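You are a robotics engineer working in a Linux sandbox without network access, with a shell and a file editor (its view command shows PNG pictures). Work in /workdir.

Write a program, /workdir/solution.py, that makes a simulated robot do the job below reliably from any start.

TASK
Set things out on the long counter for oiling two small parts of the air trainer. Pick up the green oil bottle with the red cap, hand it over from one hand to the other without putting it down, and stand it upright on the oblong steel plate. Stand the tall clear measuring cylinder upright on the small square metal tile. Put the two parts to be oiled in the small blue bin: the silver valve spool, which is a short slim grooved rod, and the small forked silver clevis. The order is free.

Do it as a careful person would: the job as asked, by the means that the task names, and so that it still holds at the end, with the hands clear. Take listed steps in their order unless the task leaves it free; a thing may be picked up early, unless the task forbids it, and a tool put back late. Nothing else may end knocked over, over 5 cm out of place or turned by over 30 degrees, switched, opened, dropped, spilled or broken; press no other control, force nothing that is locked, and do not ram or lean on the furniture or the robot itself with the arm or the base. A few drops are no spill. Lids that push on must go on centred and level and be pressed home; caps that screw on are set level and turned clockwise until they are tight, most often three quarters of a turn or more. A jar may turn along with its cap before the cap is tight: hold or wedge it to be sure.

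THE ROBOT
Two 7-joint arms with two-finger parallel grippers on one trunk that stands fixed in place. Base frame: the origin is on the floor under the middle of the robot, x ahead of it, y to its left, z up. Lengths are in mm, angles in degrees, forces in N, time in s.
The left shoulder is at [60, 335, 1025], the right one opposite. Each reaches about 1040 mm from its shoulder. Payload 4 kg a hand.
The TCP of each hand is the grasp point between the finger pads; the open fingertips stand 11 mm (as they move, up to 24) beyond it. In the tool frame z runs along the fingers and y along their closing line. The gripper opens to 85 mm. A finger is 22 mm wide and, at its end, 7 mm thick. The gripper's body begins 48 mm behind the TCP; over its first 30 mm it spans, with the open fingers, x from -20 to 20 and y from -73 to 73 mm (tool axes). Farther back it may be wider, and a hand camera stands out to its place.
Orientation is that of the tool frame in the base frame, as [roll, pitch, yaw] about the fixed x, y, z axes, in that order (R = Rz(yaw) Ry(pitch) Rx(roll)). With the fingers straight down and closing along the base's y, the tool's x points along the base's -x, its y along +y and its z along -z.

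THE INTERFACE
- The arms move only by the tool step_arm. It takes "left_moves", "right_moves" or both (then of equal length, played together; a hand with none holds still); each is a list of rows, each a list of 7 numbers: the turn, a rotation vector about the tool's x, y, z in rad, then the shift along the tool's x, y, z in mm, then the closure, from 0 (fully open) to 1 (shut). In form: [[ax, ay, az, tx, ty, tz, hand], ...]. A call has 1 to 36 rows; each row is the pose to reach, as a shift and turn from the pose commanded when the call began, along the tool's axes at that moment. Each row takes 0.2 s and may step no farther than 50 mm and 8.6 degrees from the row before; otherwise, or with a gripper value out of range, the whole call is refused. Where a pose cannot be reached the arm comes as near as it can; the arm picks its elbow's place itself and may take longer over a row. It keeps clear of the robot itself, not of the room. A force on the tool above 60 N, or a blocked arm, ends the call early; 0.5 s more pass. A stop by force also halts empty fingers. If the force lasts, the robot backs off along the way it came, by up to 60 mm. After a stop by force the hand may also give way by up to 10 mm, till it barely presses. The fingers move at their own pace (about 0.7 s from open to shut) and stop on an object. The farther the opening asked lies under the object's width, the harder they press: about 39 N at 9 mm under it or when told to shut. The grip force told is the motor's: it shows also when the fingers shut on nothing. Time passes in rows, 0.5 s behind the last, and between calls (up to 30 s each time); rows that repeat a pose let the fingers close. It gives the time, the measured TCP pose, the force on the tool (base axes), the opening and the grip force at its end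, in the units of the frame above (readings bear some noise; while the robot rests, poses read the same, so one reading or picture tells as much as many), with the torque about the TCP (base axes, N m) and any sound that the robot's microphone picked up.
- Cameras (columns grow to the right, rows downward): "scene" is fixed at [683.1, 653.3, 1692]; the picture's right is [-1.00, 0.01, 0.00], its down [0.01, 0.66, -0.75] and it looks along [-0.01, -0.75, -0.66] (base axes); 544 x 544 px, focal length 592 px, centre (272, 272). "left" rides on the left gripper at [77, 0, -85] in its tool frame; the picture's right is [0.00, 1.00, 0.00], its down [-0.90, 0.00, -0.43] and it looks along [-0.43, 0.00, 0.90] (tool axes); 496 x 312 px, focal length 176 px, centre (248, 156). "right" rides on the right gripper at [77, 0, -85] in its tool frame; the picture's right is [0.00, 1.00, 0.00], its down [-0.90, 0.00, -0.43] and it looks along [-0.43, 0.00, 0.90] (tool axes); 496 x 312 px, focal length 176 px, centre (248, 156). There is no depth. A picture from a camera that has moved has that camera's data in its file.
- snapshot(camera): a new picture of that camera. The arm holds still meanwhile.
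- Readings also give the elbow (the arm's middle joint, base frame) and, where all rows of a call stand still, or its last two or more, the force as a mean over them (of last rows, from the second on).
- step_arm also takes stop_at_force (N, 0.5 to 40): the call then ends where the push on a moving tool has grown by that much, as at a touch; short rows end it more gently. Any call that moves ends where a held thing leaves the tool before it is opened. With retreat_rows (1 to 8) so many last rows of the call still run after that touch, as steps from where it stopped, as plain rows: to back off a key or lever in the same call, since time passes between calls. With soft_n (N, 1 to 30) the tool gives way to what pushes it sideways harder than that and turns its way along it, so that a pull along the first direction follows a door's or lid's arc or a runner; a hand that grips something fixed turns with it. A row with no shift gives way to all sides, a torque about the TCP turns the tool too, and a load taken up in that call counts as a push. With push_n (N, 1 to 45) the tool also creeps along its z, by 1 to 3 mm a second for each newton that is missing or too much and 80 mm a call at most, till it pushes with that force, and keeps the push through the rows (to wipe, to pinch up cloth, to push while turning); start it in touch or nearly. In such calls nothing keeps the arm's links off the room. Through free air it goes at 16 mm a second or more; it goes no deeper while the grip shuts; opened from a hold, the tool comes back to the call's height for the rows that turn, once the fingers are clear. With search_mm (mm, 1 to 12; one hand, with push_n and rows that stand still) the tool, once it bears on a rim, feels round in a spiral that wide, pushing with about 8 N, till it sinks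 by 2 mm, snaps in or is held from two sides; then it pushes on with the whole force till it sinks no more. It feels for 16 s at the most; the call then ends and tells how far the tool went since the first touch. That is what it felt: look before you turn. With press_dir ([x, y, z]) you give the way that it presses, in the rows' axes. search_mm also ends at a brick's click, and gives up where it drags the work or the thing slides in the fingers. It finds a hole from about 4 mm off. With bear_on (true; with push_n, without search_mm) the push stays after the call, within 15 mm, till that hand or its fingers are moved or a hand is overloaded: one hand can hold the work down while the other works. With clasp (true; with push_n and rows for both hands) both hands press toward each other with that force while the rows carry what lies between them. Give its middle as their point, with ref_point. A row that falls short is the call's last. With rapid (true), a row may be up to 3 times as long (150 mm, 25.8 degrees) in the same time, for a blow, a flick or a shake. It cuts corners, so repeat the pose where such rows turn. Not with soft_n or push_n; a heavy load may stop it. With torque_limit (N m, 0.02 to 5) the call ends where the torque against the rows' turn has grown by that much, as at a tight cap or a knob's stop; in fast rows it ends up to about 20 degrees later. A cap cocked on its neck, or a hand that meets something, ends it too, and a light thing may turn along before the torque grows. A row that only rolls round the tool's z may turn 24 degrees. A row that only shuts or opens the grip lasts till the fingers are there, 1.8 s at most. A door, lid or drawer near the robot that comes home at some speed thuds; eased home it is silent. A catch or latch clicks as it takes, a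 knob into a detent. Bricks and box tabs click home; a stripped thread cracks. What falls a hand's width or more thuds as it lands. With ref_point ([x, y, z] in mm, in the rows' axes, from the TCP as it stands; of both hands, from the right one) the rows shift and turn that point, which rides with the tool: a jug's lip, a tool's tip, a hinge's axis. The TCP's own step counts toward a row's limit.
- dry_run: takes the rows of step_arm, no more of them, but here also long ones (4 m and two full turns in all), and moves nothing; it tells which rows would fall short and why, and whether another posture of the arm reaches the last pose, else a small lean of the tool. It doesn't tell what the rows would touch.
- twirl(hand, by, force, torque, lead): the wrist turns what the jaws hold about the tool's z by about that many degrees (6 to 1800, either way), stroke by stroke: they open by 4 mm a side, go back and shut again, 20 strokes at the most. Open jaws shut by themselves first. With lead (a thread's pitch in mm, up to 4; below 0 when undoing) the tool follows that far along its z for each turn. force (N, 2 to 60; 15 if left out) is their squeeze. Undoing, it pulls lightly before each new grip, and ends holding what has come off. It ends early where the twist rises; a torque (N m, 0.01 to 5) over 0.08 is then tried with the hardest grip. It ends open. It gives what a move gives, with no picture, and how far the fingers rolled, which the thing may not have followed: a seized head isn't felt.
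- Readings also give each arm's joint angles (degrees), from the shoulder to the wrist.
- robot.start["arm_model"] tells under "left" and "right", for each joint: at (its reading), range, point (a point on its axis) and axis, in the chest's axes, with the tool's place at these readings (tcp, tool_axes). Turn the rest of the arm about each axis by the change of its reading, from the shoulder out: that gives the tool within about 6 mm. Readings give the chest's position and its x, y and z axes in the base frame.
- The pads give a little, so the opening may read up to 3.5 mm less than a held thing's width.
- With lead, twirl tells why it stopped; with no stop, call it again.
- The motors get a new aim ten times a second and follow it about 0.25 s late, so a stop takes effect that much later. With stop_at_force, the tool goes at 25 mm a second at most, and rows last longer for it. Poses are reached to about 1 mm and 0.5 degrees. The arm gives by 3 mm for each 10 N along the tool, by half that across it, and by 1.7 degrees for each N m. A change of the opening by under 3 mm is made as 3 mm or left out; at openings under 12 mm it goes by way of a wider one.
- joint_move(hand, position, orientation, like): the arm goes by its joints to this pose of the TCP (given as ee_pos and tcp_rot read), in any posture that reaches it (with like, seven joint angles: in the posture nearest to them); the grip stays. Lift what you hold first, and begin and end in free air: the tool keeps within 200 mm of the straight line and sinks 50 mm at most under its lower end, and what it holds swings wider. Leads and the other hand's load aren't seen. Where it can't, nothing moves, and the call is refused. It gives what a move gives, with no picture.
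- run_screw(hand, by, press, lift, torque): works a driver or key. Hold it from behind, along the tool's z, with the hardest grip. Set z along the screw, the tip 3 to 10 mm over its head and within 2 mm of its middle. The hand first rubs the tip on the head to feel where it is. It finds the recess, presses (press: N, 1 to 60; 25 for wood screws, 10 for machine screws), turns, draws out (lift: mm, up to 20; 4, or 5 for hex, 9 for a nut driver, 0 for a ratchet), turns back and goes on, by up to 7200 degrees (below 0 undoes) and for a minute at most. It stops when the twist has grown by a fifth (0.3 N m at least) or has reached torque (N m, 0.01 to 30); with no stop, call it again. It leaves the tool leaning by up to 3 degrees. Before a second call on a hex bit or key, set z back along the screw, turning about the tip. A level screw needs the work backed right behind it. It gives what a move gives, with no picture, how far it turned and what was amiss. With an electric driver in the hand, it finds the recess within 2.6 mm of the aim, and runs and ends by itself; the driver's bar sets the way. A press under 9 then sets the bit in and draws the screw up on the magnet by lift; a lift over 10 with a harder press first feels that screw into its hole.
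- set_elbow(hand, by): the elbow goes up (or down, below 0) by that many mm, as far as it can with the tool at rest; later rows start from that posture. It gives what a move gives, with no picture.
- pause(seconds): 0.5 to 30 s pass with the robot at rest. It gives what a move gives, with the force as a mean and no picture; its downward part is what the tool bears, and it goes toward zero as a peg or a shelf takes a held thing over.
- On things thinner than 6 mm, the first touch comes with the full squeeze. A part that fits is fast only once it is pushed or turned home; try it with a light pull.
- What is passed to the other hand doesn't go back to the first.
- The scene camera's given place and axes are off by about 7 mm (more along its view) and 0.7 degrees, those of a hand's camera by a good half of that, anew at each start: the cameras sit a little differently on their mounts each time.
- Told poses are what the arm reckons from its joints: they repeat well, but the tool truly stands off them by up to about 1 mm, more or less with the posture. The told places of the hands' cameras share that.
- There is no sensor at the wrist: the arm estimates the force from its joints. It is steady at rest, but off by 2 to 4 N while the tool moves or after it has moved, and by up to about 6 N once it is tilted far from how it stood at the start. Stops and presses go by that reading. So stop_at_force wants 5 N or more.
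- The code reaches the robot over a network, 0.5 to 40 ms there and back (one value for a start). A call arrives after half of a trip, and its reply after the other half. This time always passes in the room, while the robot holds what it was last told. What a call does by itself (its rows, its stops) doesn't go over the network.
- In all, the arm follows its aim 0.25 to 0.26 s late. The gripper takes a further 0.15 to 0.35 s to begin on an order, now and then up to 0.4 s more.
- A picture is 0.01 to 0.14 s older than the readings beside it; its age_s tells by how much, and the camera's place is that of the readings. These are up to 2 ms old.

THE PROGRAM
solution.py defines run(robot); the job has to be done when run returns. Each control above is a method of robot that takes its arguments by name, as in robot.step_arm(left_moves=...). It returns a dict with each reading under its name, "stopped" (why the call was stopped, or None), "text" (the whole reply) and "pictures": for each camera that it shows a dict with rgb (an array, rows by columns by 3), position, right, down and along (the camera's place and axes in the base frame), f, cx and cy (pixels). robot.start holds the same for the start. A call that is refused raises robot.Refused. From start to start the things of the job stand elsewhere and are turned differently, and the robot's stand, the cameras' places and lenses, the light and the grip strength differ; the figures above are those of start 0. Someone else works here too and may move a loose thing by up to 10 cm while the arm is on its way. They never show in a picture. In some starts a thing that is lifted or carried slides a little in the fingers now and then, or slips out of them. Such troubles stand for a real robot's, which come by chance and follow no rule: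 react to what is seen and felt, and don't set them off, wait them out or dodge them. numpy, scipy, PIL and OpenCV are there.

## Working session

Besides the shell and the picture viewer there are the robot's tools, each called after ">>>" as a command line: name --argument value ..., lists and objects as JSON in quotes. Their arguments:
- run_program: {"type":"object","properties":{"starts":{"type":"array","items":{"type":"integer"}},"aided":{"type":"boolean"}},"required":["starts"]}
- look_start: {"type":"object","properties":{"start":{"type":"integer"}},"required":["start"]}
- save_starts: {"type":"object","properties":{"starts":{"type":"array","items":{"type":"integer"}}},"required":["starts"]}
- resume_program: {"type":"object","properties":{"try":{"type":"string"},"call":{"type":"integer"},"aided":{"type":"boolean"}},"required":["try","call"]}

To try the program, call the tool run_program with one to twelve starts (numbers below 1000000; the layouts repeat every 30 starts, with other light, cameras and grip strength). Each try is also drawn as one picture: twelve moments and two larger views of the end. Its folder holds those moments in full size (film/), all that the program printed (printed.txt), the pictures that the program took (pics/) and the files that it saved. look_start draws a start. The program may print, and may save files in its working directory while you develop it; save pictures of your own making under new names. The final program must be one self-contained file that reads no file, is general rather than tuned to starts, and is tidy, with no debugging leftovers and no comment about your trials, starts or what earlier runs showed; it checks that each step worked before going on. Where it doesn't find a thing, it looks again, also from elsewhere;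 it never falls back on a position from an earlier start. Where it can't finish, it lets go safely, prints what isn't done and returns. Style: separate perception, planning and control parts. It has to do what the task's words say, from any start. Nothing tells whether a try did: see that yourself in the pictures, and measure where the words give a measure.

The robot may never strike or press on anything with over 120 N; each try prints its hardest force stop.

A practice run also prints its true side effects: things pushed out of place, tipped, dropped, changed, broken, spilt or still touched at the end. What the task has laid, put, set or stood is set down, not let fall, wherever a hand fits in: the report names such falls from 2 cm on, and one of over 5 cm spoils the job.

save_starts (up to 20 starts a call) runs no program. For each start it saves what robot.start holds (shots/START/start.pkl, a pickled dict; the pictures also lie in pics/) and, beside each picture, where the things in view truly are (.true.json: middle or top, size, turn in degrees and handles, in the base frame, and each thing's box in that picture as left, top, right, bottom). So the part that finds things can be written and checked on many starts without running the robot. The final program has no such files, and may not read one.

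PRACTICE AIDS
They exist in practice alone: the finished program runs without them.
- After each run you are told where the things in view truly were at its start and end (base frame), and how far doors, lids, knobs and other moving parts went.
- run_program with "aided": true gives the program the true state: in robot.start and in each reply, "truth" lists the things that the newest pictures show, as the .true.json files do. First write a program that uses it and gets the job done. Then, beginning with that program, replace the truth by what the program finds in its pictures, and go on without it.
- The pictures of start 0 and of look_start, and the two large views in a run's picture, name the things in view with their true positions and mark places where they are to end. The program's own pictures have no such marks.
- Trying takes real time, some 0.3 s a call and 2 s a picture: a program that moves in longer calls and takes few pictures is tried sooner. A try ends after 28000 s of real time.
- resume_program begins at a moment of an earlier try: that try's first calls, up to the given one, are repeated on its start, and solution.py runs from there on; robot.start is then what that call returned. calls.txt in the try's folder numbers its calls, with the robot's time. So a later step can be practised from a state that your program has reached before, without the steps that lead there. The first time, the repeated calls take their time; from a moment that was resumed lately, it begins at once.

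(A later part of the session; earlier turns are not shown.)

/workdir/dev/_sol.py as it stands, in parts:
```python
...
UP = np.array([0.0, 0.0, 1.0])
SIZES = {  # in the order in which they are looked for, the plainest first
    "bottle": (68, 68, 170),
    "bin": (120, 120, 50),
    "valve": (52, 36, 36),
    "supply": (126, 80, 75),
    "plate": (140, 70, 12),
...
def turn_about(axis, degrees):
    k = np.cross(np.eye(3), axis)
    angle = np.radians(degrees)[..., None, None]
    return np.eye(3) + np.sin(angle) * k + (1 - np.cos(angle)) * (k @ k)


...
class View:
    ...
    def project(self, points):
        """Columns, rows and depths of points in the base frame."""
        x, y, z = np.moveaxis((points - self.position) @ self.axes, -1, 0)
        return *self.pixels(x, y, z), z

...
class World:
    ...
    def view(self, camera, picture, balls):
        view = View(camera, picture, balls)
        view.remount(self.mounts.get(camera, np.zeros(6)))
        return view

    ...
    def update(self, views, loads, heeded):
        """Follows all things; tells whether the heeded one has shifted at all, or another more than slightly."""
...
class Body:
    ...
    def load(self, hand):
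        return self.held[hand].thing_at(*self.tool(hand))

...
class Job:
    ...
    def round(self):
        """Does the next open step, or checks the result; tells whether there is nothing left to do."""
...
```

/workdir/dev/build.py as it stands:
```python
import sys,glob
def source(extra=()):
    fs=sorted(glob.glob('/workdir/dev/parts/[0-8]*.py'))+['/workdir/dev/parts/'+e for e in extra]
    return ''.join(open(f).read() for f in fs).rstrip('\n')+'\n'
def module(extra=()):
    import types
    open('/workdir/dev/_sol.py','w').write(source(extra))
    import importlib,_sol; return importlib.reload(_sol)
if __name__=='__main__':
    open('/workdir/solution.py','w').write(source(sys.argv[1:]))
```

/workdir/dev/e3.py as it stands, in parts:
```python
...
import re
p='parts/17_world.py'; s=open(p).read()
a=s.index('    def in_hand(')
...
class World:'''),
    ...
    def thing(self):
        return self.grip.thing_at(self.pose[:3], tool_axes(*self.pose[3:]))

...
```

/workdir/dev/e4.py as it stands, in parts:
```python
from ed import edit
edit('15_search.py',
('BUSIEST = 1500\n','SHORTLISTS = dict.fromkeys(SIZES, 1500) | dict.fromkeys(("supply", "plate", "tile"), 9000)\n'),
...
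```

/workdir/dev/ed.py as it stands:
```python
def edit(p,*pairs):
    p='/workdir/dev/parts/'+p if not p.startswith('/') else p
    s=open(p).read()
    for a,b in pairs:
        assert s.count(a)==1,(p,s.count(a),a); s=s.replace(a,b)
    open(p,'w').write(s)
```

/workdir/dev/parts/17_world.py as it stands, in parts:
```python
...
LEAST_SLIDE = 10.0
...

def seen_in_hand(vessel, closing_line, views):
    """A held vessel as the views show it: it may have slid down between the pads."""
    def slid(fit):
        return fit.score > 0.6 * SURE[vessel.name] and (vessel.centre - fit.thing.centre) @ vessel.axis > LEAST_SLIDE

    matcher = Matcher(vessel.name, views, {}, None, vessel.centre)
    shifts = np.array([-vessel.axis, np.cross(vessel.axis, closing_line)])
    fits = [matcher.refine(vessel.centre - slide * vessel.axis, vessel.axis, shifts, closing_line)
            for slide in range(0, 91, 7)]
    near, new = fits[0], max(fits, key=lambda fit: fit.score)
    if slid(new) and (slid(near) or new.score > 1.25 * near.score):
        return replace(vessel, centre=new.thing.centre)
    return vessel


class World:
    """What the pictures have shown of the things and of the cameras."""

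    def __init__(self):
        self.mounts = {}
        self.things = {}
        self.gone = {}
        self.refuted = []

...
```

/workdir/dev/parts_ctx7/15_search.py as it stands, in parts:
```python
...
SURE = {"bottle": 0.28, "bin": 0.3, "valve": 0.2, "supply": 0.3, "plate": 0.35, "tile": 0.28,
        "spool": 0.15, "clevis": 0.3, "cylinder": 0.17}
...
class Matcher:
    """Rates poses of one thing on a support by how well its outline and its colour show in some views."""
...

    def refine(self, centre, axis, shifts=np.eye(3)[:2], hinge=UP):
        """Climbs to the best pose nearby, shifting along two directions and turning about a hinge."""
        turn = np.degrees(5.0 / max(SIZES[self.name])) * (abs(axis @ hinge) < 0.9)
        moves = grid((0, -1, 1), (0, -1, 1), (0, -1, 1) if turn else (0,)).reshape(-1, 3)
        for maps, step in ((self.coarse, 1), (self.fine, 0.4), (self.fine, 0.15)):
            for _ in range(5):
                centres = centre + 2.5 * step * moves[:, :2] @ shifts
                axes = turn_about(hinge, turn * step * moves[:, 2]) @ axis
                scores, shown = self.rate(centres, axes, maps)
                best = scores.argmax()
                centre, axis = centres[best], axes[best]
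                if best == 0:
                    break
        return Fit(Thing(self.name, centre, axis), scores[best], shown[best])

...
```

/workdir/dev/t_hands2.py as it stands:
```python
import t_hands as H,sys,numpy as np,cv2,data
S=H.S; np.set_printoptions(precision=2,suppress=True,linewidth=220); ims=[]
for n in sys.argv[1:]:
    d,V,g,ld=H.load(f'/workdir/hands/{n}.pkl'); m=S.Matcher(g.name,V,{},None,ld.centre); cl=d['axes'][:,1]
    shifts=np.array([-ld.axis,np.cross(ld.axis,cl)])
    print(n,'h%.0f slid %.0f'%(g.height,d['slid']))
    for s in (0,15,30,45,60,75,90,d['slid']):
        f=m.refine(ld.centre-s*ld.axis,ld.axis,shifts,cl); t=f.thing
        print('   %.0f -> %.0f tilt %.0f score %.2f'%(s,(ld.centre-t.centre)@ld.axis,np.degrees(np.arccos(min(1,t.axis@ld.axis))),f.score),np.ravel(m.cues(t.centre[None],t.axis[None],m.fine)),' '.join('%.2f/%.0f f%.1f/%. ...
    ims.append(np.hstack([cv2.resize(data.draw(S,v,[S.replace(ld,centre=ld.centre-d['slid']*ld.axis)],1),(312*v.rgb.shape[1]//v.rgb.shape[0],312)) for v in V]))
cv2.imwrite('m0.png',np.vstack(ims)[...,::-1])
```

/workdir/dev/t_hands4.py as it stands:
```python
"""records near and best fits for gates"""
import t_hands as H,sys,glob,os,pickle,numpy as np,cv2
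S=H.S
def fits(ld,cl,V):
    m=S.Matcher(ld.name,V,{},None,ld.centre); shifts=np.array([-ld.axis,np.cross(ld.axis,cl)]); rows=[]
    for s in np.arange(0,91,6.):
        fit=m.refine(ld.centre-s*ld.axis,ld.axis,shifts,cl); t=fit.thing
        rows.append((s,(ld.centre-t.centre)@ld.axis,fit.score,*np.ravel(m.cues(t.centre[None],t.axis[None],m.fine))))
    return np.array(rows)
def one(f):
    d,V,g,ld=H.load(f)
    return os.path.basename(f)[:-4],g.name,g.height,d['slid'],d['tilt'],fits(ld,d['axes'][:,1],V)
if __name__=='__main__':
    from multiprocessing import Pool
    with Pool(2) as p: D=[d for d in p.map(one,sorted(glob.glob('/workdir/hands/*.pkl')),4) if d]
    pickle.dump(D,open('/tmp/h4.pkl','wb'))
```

```bash
cd /workdir/dev; export OMP_NUM_THREADS=1 OPENBLAS_NUM_THREADS=1; python3 t_hands2.py 022_start68_040_r 022_start79_092_l 022_start79_119_l 019_start42_138_r
```

```text
022_start68_040_r h35 slid 29
   0 -> 2 tilt 0 score 0.39 [  0.42 284.33   0.27   0.46   0.41] 0.25/103 f2.1/6.0 0.00/0 f0.0/0.0 0.66/181 f1.3/7.6
   15 -> 18 tilt 1 score 0.33 [  0.35 478.4    0.23   0.36   0.32] 0.20/88 f0.3/5.0 0.00/0 f0.0/0.0 0.43/390 f4.1/16.4
   30 -> 27 tilt 4 score 0.40 [  0.41 577.43   0.15   0.3    0.47] 0.33/62 f0.4/3.5 0.00/0 f0.0/0.0 0.47/516 f2.3/18.0
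   45 -> 42 tilt 5 score 0.24 [  0.25 670.17   0.17   0.38   0.39] 0.13/56 f1.3/4.2 0.00/0 f0.0/0.0 0.28/614 f2.1/19.3
   60 -> 48 tilt 4 score 0.20 [  0.22 656.79   0.29   0.3    0.38] 0.14/66 f1.9/5.2 0.00/0 f0.0/0.0 0.25/591 f4.5/18.0
   75 -> 69 tilt 11 score 0.22 [  0.24 495.42   0.34   0.33   0.25] 0.08/50 f2.1/3.1 0.00/0 f0.0/0.0 0.29/445 f4.0/16.0
   90 -> 103 tilt 9 score 0.23 [  0.26 499.03   0.36   0.33   0.23] 0.15/81 f2.4/2.7 0.00/0 f0.0/0.0 0.32/418 f5.3/20.0
   29 -> 28 tilt 0 score 0.50 [  0.53 523.46   0.24   0.31   0.38] 0.46/49 f0.7/3.6 0.00/0 f0.0/0.0 0.60/474 f4.1/18.0
022_start79_092_l h35 slid 14
   0 -> -4 tilt 1 score 0.32 [  0.34 381.17   0.27   0.41   0.34] 0.16/24 f0.3/0.9 0.32/159 f0.3/7.3 0.48/198 f2.4/4.0
   15 -> 14 tilt 0 score 0.37 [  0.37 540.17   0.13   0.22   0.72] 0.00/0 f0.0/0.0 0.39/446 f0.6/17.0 0.53/94 f1.4/2.2
   30 -> 37 tilt 1 score 0.22 [  0.23 614.29   0.14   0.25   0.48] 0.00/0 f0.0/0.0 0.22/520 f0.8/18.0 0.43/94 f1.7/3.1
   45 -> 44 tilt 1 score 0.24 [  0.24 714.9    0.14   0.29   0.39] 0.00/0 f0.0/0.0 0.22/597 f0.6/18.0 0.50/118 f2.3/5.1
   60 -> 55 tilt 0 score 0.24 [  0.25 702.32   0.21   0.36   0.4 ] 0.00/0 f0.0/0.0 0.24/581 f1.5/16.0 0.44/122 f2.6/5.2
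   75 -> 73 tilt 5 score 0.29 [  0.3  538.25   0.19   0.47   0.42] 0.00/0 f0.0/0.0 0.38/356 f1.9/16.5 0.24/182 f2.7/10.0
   90 -> 82 tilt 4 score 0.26 [  0.27 681.44   0.26   0.45   0.39] 0.00/0 f0.0/0.0 0.42/412 f2.9/18.0 0.12/270 f5.2/13.9
   14 -> 14 tilt 0 score 0.38 [  0.38 542.13   0.14   0.23   0.72] 0.00/0 f0.0/0.0 0.40/448 f0.6/16.0 0.53/94 f1.4/2.2
022_start79_119_l h35 slid 16
   0 -> 0 tilt 1 score 0.32 [  0.33 233.85   0.13   0.33   0.47] 0.13/58 f0.5/2.6 0.50/176 f0.4/7.8 0.00/0 f0.0/0.0
   15 -> 16 tilt 1 score 0.33 [  0.33 465.03   0.07   0.18   0.71] 0.60/4 f0.0/0.1 0.38/461 f0.8/18.0 0.00/0 f0.0/0.0
   30 -> 32 tilt 0 score 0.26 [  0.26 504.03   0.09   0.19   0.57] 0.00/0 f0.0/0.0 0.29/495 f1.2/19.1 0.30/9 f0.0/0.2
   45 -> 44 tilt 1 score 0.22 [  0.22 606.68   0.13   0.21   0.49] -0.00/0 f0.0/0.0 0.24/584 f1.8/18.0 0.34/23 f0.2/0.7
   60 -> 62 tilt 1 score 0.24 [  0.25 656.54   0.18   0.26   0.4 ] 0.00/0 f0.0/0.0 0.28/593 f1.3/16.4 0.18/63 f1.8/2.5
   75 -> 85 tilt 4 score 0.31 [  0.34 533.49   0.31   0.41   0.43] 0.00/0 f0.0/0.0 0.40/422 f1.8/18.0 0.32/112 f5.1/5.1
   90 -> 85 tilt 4 score 0.31 [  0.34 533.49   0.31   0.41   0.43] 0.00/0 f0.0/0.0 0.40/422 f1.8/18.0 0.32/112 f5.1/5.1
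   16 -> 16 tilt 1 score 0.33 [  0.33 472.7    0.09   0.17   0.69] 0.61/5 f0.0/0.2 0.37/468 f1.1/18.0 0.00/0 f0.0/0.0
019_start42_138_r h36 slid -1
   0 -> -0 tilt 5 score 0.31 [  0.35 277.53   0.33   0.39   0.24] 0.38/5 f0.2/0.2 0.00/0 f0.0/0.0 0.43/272 f3.3/11.3
   15 -> 14 tilt 0 score 0.33 [  0.36 490.19   0.27   0.33   0.34] 0.18/17 f0.3/0.6 0.22/3 f0.0/0.1 0.41/471 f4.3/18.0
   30 -> 36 tilt 2 score 0.28 [  0.3  691.72   0.24   0.48   0.38] 0.25/64 f0.0/2.8 0.26/39 f0.7/1.0 0.34/589 f4.4/19.0
   45 -> 44 tilt 0 score 0.25 [  0.27 684.18   0.3    0.52   0.32] 0.38/77 f0.3/3.6 0.28/49 f0.9/1.7 0.29/558 f5.4/18.0
   60 -> 59 tilt 3 score 0.24 [  0.28 654.21   0.39   0.59   0.25] 0.22/96 f2.1/5.2 0.12/69 f1.7/2.1 0.36/489 f4.8/16.0
   75 -> 67 tilt 1 score 0.15 [  0.19 773.     0.49   0.65   0.33] 0.17/145 f5.5/9.0 0.04/103 f3.6/4.6 0.25/525 f6.2/18.6
   90 -> 84 tilt 5 score 0.14 [  0.21 936.54   0.59   0.63   0.34] 0.30/287 f10.2/15.6 0.04/122 f3.8/5.9 0.23/527 f9.6/18.5
   -1 -> -3 tilt 0 score 0.48 [  0.55 352.16   0.36   0.3    0.43] 0.39/6 f0.2/0.2 0.00/0 f0.0/0.0 0.65/346 f4.4/13.4
```

View /workdir/dev/m0.png

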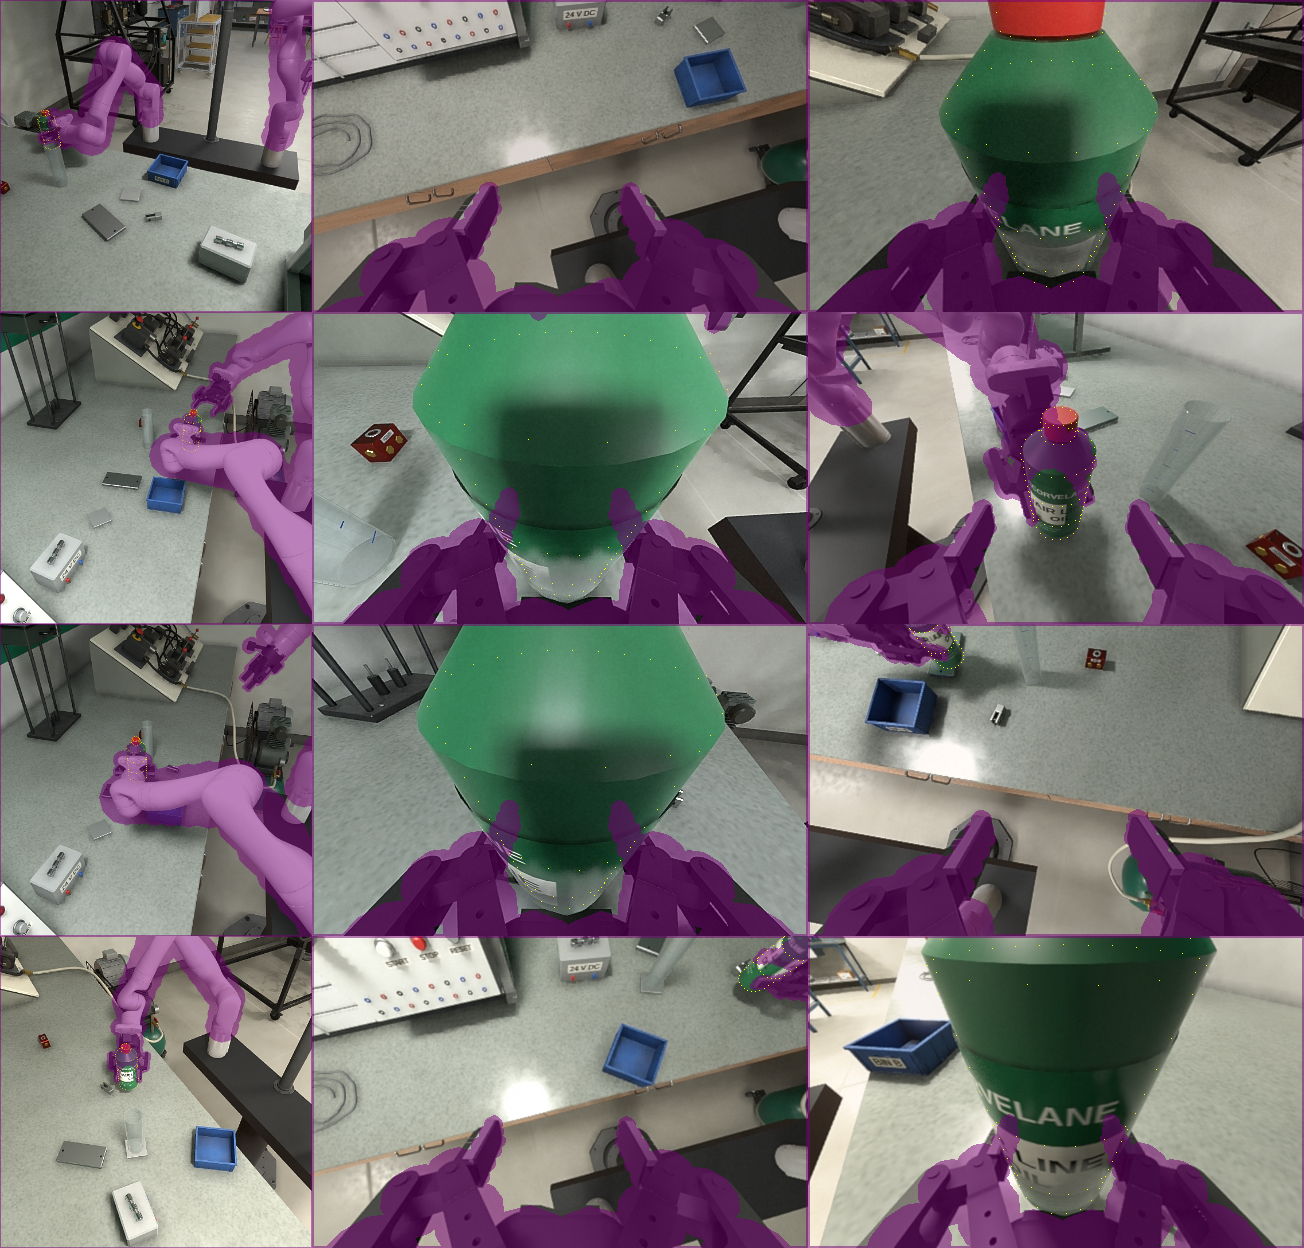

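```bash
cd /workdir/dev; export OMP_NUM_THREADS=1 OPENBLAS_NUM_THREADS=1; sed -i 's/fit=m.refine(ld.centre-s\*ld.axis,ld.axis,shifts,cl)/fit=m.refine(ld.centre-s*ld.axis,ld.axis,shifts,ld.axis)/; s#/tmp/h4.pkl#/tmp/h5.pkl#' t_hands4.py; time python3 t_hands4.py; cat > /tmp/a.py <<'E'
import pickle,numpy as np
for file in('h4','h5'):
  D=pickle.load(open(f'/tmp/{file}.pkl','rb'))
  for K in(0,120,300):
    for what in('bottle','cylinder'):
        A=[];B=[];wrong=[]
        for n,nm,ht,slid,tilt,r in D:
            if nm!=what or tilt>15: continue
            s,v=r[:,1],r[:,2]*r[:,4]/(r[:,4]+K); far=s>10
            best=v[far].max(); at=s[far][v[far].argmax()]
            near=v[~far].max() if s[0]<=10 else 0.01
            (A if slid>9 else B).append((round(float(best/near),2),n[1:3]+n[9:],round(ht),round(slid),round(at)))
            if slid>9 and abs(at-slid)>6: wrong.append((n[9:],round(slid),round(at)))
        A.sort(); B.sort(reverse=True)
        print(file,K,what,'slid',A[:5],'\n      firm',B[:4],'\n      wrong',wrong)
E
python3 /tmp/a.py
```

```text
h4 0 bottle slid [(1.08, '2279_119_l', 35, 16, 17), (1.17, '2279_092_l', 35, 14, 14), (1.2, '2279_123_l', 35, 16, 15), (1.28, '2268_040_r', 35, 29, 28), (1.33, '2279_103_l', 35, 14, 14)] 
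      firm [(1.1, '1942_138_r', 36, -1, 17), (0.98, '2276_142_r', 35, 0, 16), (0.97, '1943_088_r', 88, 0, 42), (0.94, '1943_048_r', 88, 0, 37)] 
      wrong [('101_356_l', 52, 62)]
h4 0 cylinder slid [(1.64, '2168_226_r', 95, 51, 49), (1.66, '2168_238_r', 95, 51, 49), (1.75, '25105_065_r', 95, 14, 13), (1.77, '25105_041_r', 95, 14, 16), (1.8, '25105_053_r', 95, 15, 16)] 
      firm [(0.92, '2277_133_l', 96, -1, 16), (0.88, '1715_053_r', 95, 0, 43), (0.85, '2398_263_r', 95, 0, 80), (0.85, '1943_169_l', 96, 0, 54)] 
      wrong []
h4 120 bottle slid [(1.26, '2279_092_l', 35, 14, 14), (1.3, '2279_119_l', 35, 16, 17), (1.43, '2279_123_l', 35, 16, 15), (1.44, '2279_107_l', 35, 15, 15), (1.48, '2268_040_r', 35, 29, 28)] 
      firm [(1.29, '2276_142_r', 35, 0, 16), (1.25, '1942_138_r', 36, -1, 17), (1.09, '25103_095_l', 35, 0, 30), (1.05, '2265_094_r', 36, 0, 15)] 
      wrong [('101_356_l', 52, 62)]
h4 120 cylinder slid [(1.64, '2168_226_r', 95, 51, 49), (1.64, '2168_238_r', 95, 51, 49), (1.74, '25105_041_r', 95, 14, 16), (1.76, '25105_065_r', 95, 14, 13), (1.81, '25105_053_r', 95, 15, 16)] 
      firm [(0.9, '2277_133_l', 96, -1, 16), (0.89, '1715_053_r', 95, 0, 43), (0.84, '2398_263_r', 95, 0, 80), (0.84, '1937_196_l', 96, 0, 19)] 
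      wrong []
h4 300 bottle slid [(1.34, '2279_092_l', 35, 14, 14), (1.49, '2279_119_l', 35, 16, 17), (1.54, '2279_107_l', 35, 15, 15), (1.63, '2279_123_l', 35, 16, 15), (1.67, '2279_103_l', 35, 14, 14)] 
      firm [(1.56, '2276_142_r', 35, 0, 16), (1.4, '1942_138_r', 36, -1, 17), (1.31, '2265_094_r', 36, 0, 15), (1.3, '25103_095_l', 35, 0, 30)] 
      wrong [('101_356_l', 52, 62)]
h4 300 cylinder slid [(1.63, '2168_238_r', 95, 51, 49), (1.64, '2168_226_r', 95, 51, 49), (1.72, '25105_041_r', 95, 14, 16), (1.77, '25105_065_r', 95, 14, 13), (1.83, '25105_053_r', 95, 15, 16)] 
      firm [(0.89, '2277_133_l', 96, -1, 16), (0.89, '1715_053_r', 95, 0, 43), (0.83, '2398_263_r', 95, 0, 80), (0.83, '2169_099_l', 95, 0, 14)] 
      wrong []
h5 0 bottle slid [(1.19, '2279_092_l', 35, 14, 14), (1.28, '2279_107_l', 35, 15, 17), (1.3, '2268_040_r', 35, 29, 28), (1.33, '2279_119_l', 35, 16, 17), (1.34, '2279_103_l', 35, 14, 14)] 
      firm [(0.98, '25107_188_l', 36, 5, 10), (0.9, '2276_142_r', 35, 0, 29), (0.87, '25107_184_l', 36, 4, 38), (0.86, '25107_163_r', 87, 4, 27)] 
      wrong [('101_356_l', 52, 87)]
h5 0 cylinder slid [(1.38, '25105_053_r', 95, 15, 21), (1.42, '25105_049_r', 95, 14, 21), (1.46, '25105_065_r', 95, 14, 13), (1.48, '1942_057_l', 95, 13, 11), (1.5, '25105_057_r', 95, 14, 18)] 
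      firm [(1.03, '2398_263_r', 95, 0, 16), (0.95, '2395_190_l', 95, 0, 14), (0.93, '2277_133_l', 96, -1, 16), (0.92, '1937_196_l', 96, 0, 12)] 
      wrong [('105_041_r', 14, 21), ('105_049_r', 14, 21), ('105_053_r', 15, 21)]
h5 120 bottle slid [(1.27, '2279_092_l', 35, 14, 14), (1.33, '2279_107_l', 35, 15, 17), (1.42, '2279_103_l', 35, 14, 14), (1.53, '2268_040_r', 35, 29, 28), (1.63, '2279_119_l', 35, 16, 17)] 
      firm [(1.25, '25107_188_l', 36, 5, 10), (1.25, '2276_142_r', 35, 0, 29), (1.11, '2265_094_r', 36, 0, 16), (1.03, '2272_225_r', 35, 0, 17)] 
      wrong [('101_356_l', 52, 87)]
h5 120 cylinder slid [(1.37, '25105_053_r', 95, 15, 21), (1.4, '25105_049_r', 95, 14, 21), (1.47, '25105_065_r', 95, 14, 13), (1.48, '1942_057_l', 95, 13, 11), (1.51, '25105_057_r', 95, 14, 18)] 
      firm [(1.01, '2398_263_r', 95, 0, 16), (0.94, '2395_190_l', 95, 0, 14), (0.93, '2169_103_l', 95, 0, 16), (0.92, '2277_133_l', 96, -1, 16)] 
      wrong [('105_041_r', 14, 21), ('105_049_r', 14, 21), ('105_053_r', 15, 21)]
h5 300 bottle slid [(1.34, '2279_092_l', 35, 14, 14), (1.37, '2279_107_l', 35, 15, 17), (1.49, '2279_103_l', 35, 14, 14), (1.75, '2268_040_r', 35, 29, 28), (1.77, '25101_048_r', 88, 52, 53)] 
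      firm [(1.6, '2276_142_r', 35, 0, 29), (1.5, '25107_188_l', 36, 5, 10), (1.38, '2265_094_r', 36, 0, 16), (1.26, '2272_225_r', 35, 0, 17)] 
      wrong [('101_356_l', 52, 87)]
h5 300 cylinder slid [(1.37, '25105_053_r', 95, 15, 21), (1.39, '25105_049_r', 95, 14, 21), (1.44, '25105_065_r', 95, 14, 13), (1.47, '1942_057_l', 95, 13, 11), (1.52, '25105_057_r', 95, 14, 18)] 
      firm [(1.0, '2398_263_r', 95, 0, 16), (0.94, '2169_103_l', 95, 0, 16), (0.92, '2395_190_l', 95, 0, 14), (0.91, '2277_133_l', 96, -1, 16)] 
      wrong [('105_041_r', 14, 21), ('105_049_r', 14, 21), ('105_053_r', 15, 21)]
real	1m12.219s
user	2m16.761s
sys	0m4.306s
```

```bash
cd /workdir/dev; export OMP_NUM_THREADS=1 OPENBLAS_NUM_THREADS=1; cat > /tmp/e.py <<'E'
from ed import edit
import re
s=open('parts/17_world.py').read()
a=s.index('def seen_in_hand'); b=s.index('class World')
s=s[:a]+'''def seen_in_hand(vessel, closing_line, views):
    """A held vessel as the views show it: it may have slid down between the pads."""
    def slid(fit):
        return (vessel.centre - fit.thing.centre) @ vessel.axis > LEAST_SLIDE

    matcher = Matcher(vessel.name, views, {}, None, vessel.centre)
    shifts = np.array([vessel.axis, np.cross(vessel.axis, closing_line)])
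    fits = [matcher.refine(vessel.centre - slide * vessel.axis, vessel.axis, shifts) for slide in range(0, 91, 6)]
    fit = max(fits, key=lambda fit: fit.score / (1.15 if slid(fit) else 1))
    return replace(vessel, centre=fit.thing.centre) if slid(fit) and fit.score > 0.6 * SURE[vessel.name] else vessel


'''+s[b:]
open('parts/17_world.py','w').write(s)
edit('15_search.py',
('''shifts=np.eye(3)[:2], hinge=UP):
        """Climbs to the best pose nearby, shifting along two directions and turning about a hinge."""
        turn = np.degrees(5.0 / max(SIZES[self.name])) * (abs(axis @ hinge) < 0.9)
''','''shifts=np.eye(3)[:2]):
        """Climbs to the best pose nearby, shifting along two directions and turning about the vertical."""
        turn = np.degrees(5.0 / max(SIZES[self.name])) * (axis[2] < 0.9)
'''),
('turn_about(hinge, turn','turn_about(UP, turn'))
E
PYTHONPATH=. python3 /tmp/e.py; time python3 t_hands.py
```

```text
bottle 338 slid 125
  missed [('025_start101_052_r', 88, 44, 34, 35), ('025_start101_056_r', 88, 46, 0, 30), ('025_start101_060_r', 88, 46, 57, 30), ('025_start101_064_r', 88, 45, 37, 30), ('025_start101_068_r', 88, 45, 0, 30), ('025_start101_072_r', 88, 45, 34, 30), ('025_start101_076_r', 88, 45, 32, 30), ('025_start101_080_r', 88, 45, 0, 30), ('025_start101_084_r', 88, 45, 0, 30), ('025_start101_089_r', 88, 46, 0, 29), ('025_start101_093_r', 88, 46, 0, 29), ('025_start101_097_r', 88, 46, 0, 29), ('025_start101_101_r', 88, 46, 34, 29), ('025_start101_105_r', 88, 46, 0, 29), ('025_start101_356_l', 80, 52, 87, 5)]
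  false []
  false again [('025_start101_356_l', 80, 52, 41)]
cylinder 112 slid 25
  missed [('025_start105_041_r', 95, 14, 21, 3), ('025_start105_049_r', 95, 14, 21, 3), ('025_start105_053_r', 95, 15, 21, 3)]
  false []
  false again []
real	1m26.206s
user	2m41.498s
sys	0m5.448s
```

```bash
cd /workdir/dev; export OMP_NUM_THREADS=1 OPENBLAS_NUM_THREADS=1; cat > /tmp/v.py <<'E'
import build,looks,numpy as np,cv2
S=build.module(); R=looks.Run(S,'025_start100'); ims=[]
for c in (176,180,191,193,197,199,201,203,206,208,210,212):
    v=R.view(c); x,y,z=v.project(np.array([714.,-315,925])); r=int(max(12,60*v.f/z)); x,y=int(x),int(y)
    im=np.pad(v.rgb,((300,300),(300,300),(0,0)))[max(0,y+300-r):y+300+r,max(0,x+300-r):x+300+r]
    ims.append(cv2.resize(im,(260,260),interpolation=cv2.INTER_CUBIC) if im.size else np.zeros((260,260,3),np.float32))
cv2.imwrite('m0.png',np.clip(np.vstack([np.hstack(ims[:4]),np.hstack(ims[4:8]),np.hstack(ims[8:])]),0,255)[...,::-1])
print(R.L[193][3]['clevis'])
E
PYTHONPATH=. python3 /tmp/v.py; cat > /tmp/b.py <<'E'
import glob,pickle,numpy as np,collections
C=collections.Counter()
for f in sorted(glob.glob('/workdir/runs/02[0-5]*/looks.pkl')):
    seen=set()
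    for lk in pickle.load(open(f,'rb')):
        for h,g in lk['held'].items():
            if g[0] in('clevis','spool'): seen.add((g[0],abs(g[3][1])>0.7))
    C.update(seen)
print(C)
E
python3 /tmp/b.py
```

```text
Counter({('spool', np.True_): 49, ('clevis', np.False_): 36, ('clevis', np.True_): 15, ('spool', np.False_): 2})Traceback (most recent call last):
  File "/tmp/v.py", line 1, in <module>
    import build,looks,numpy as np,cv2
ModuleNotFoundError: No module named 'cv2'
```

View /workdir/dev/m0.png

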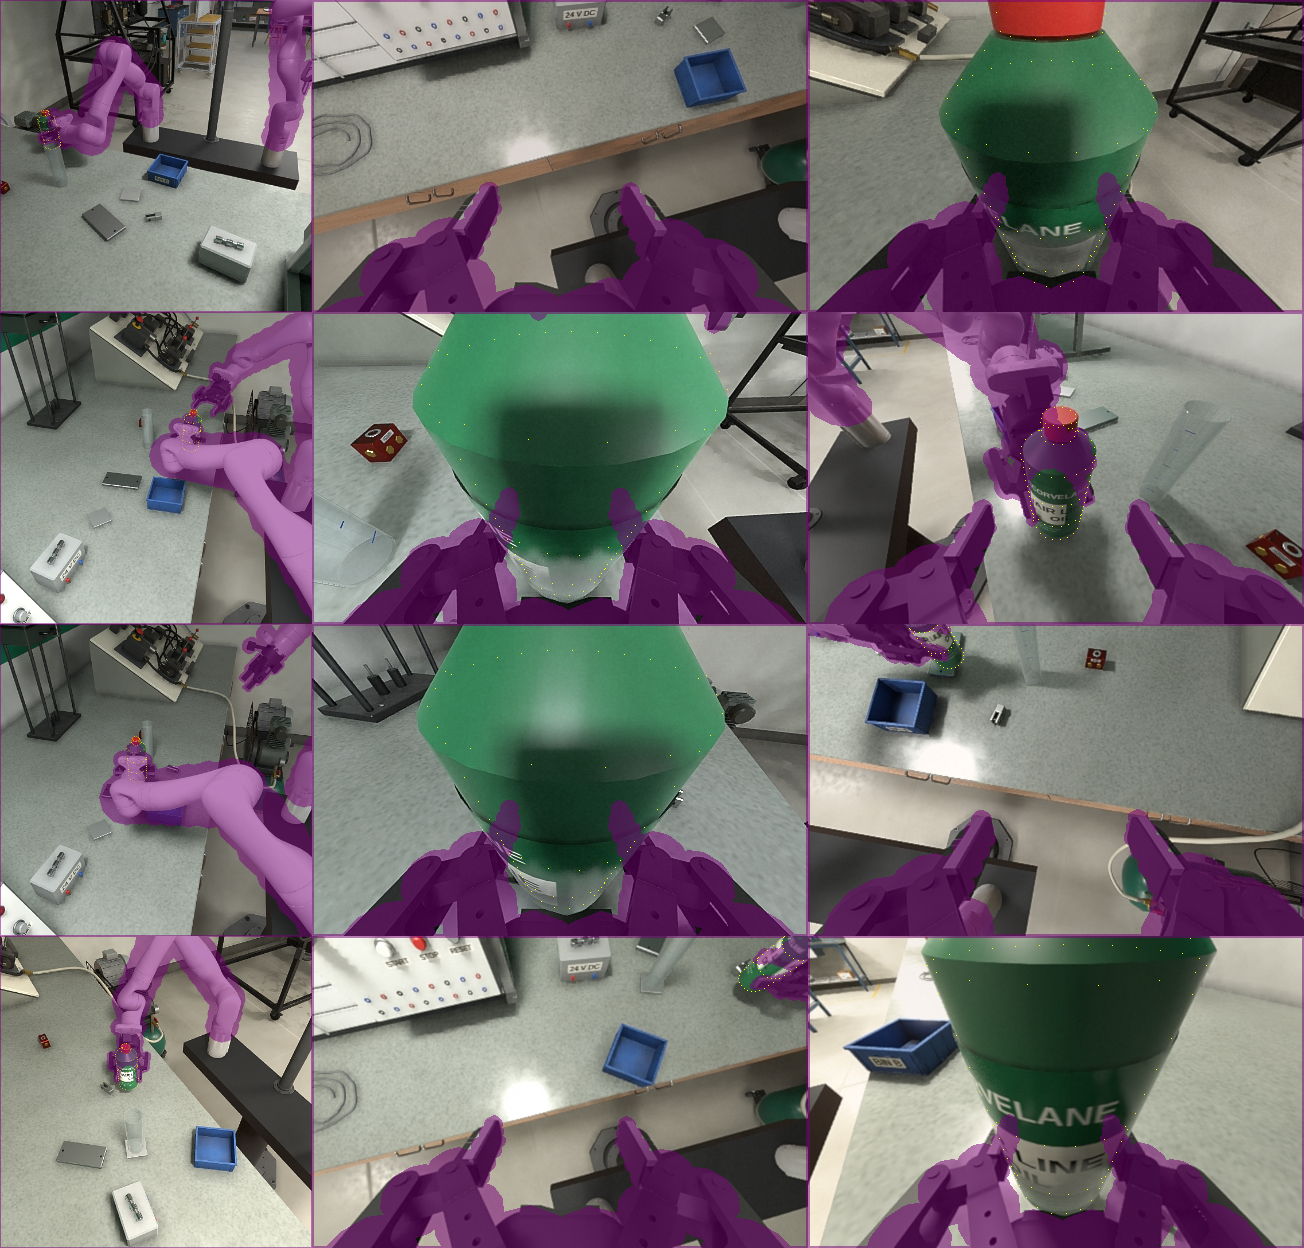

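```bash
cd /workdir/dev; export OMP_NUM_THREADS=1 OPENBLAS_NUM_THREADS=1; PYTHONPATH=.:$PYTHONPATH python3 /tmp/v.py
```

```text
{'name': 'rod clevis', 'centre': [714.0, -315.0, 925.0], 'size': [51.0, 20.0, 20.0], 'yaw': 130.0, 'tilt': 90, 'foot_top_z': [900.0, 951.0], 'call': 193}[ WARN:0@0.411] global loadsave.cpp:1063 imwrite_ Unsupported depth image for selected encoder is fallbacked to CV_8U.
```

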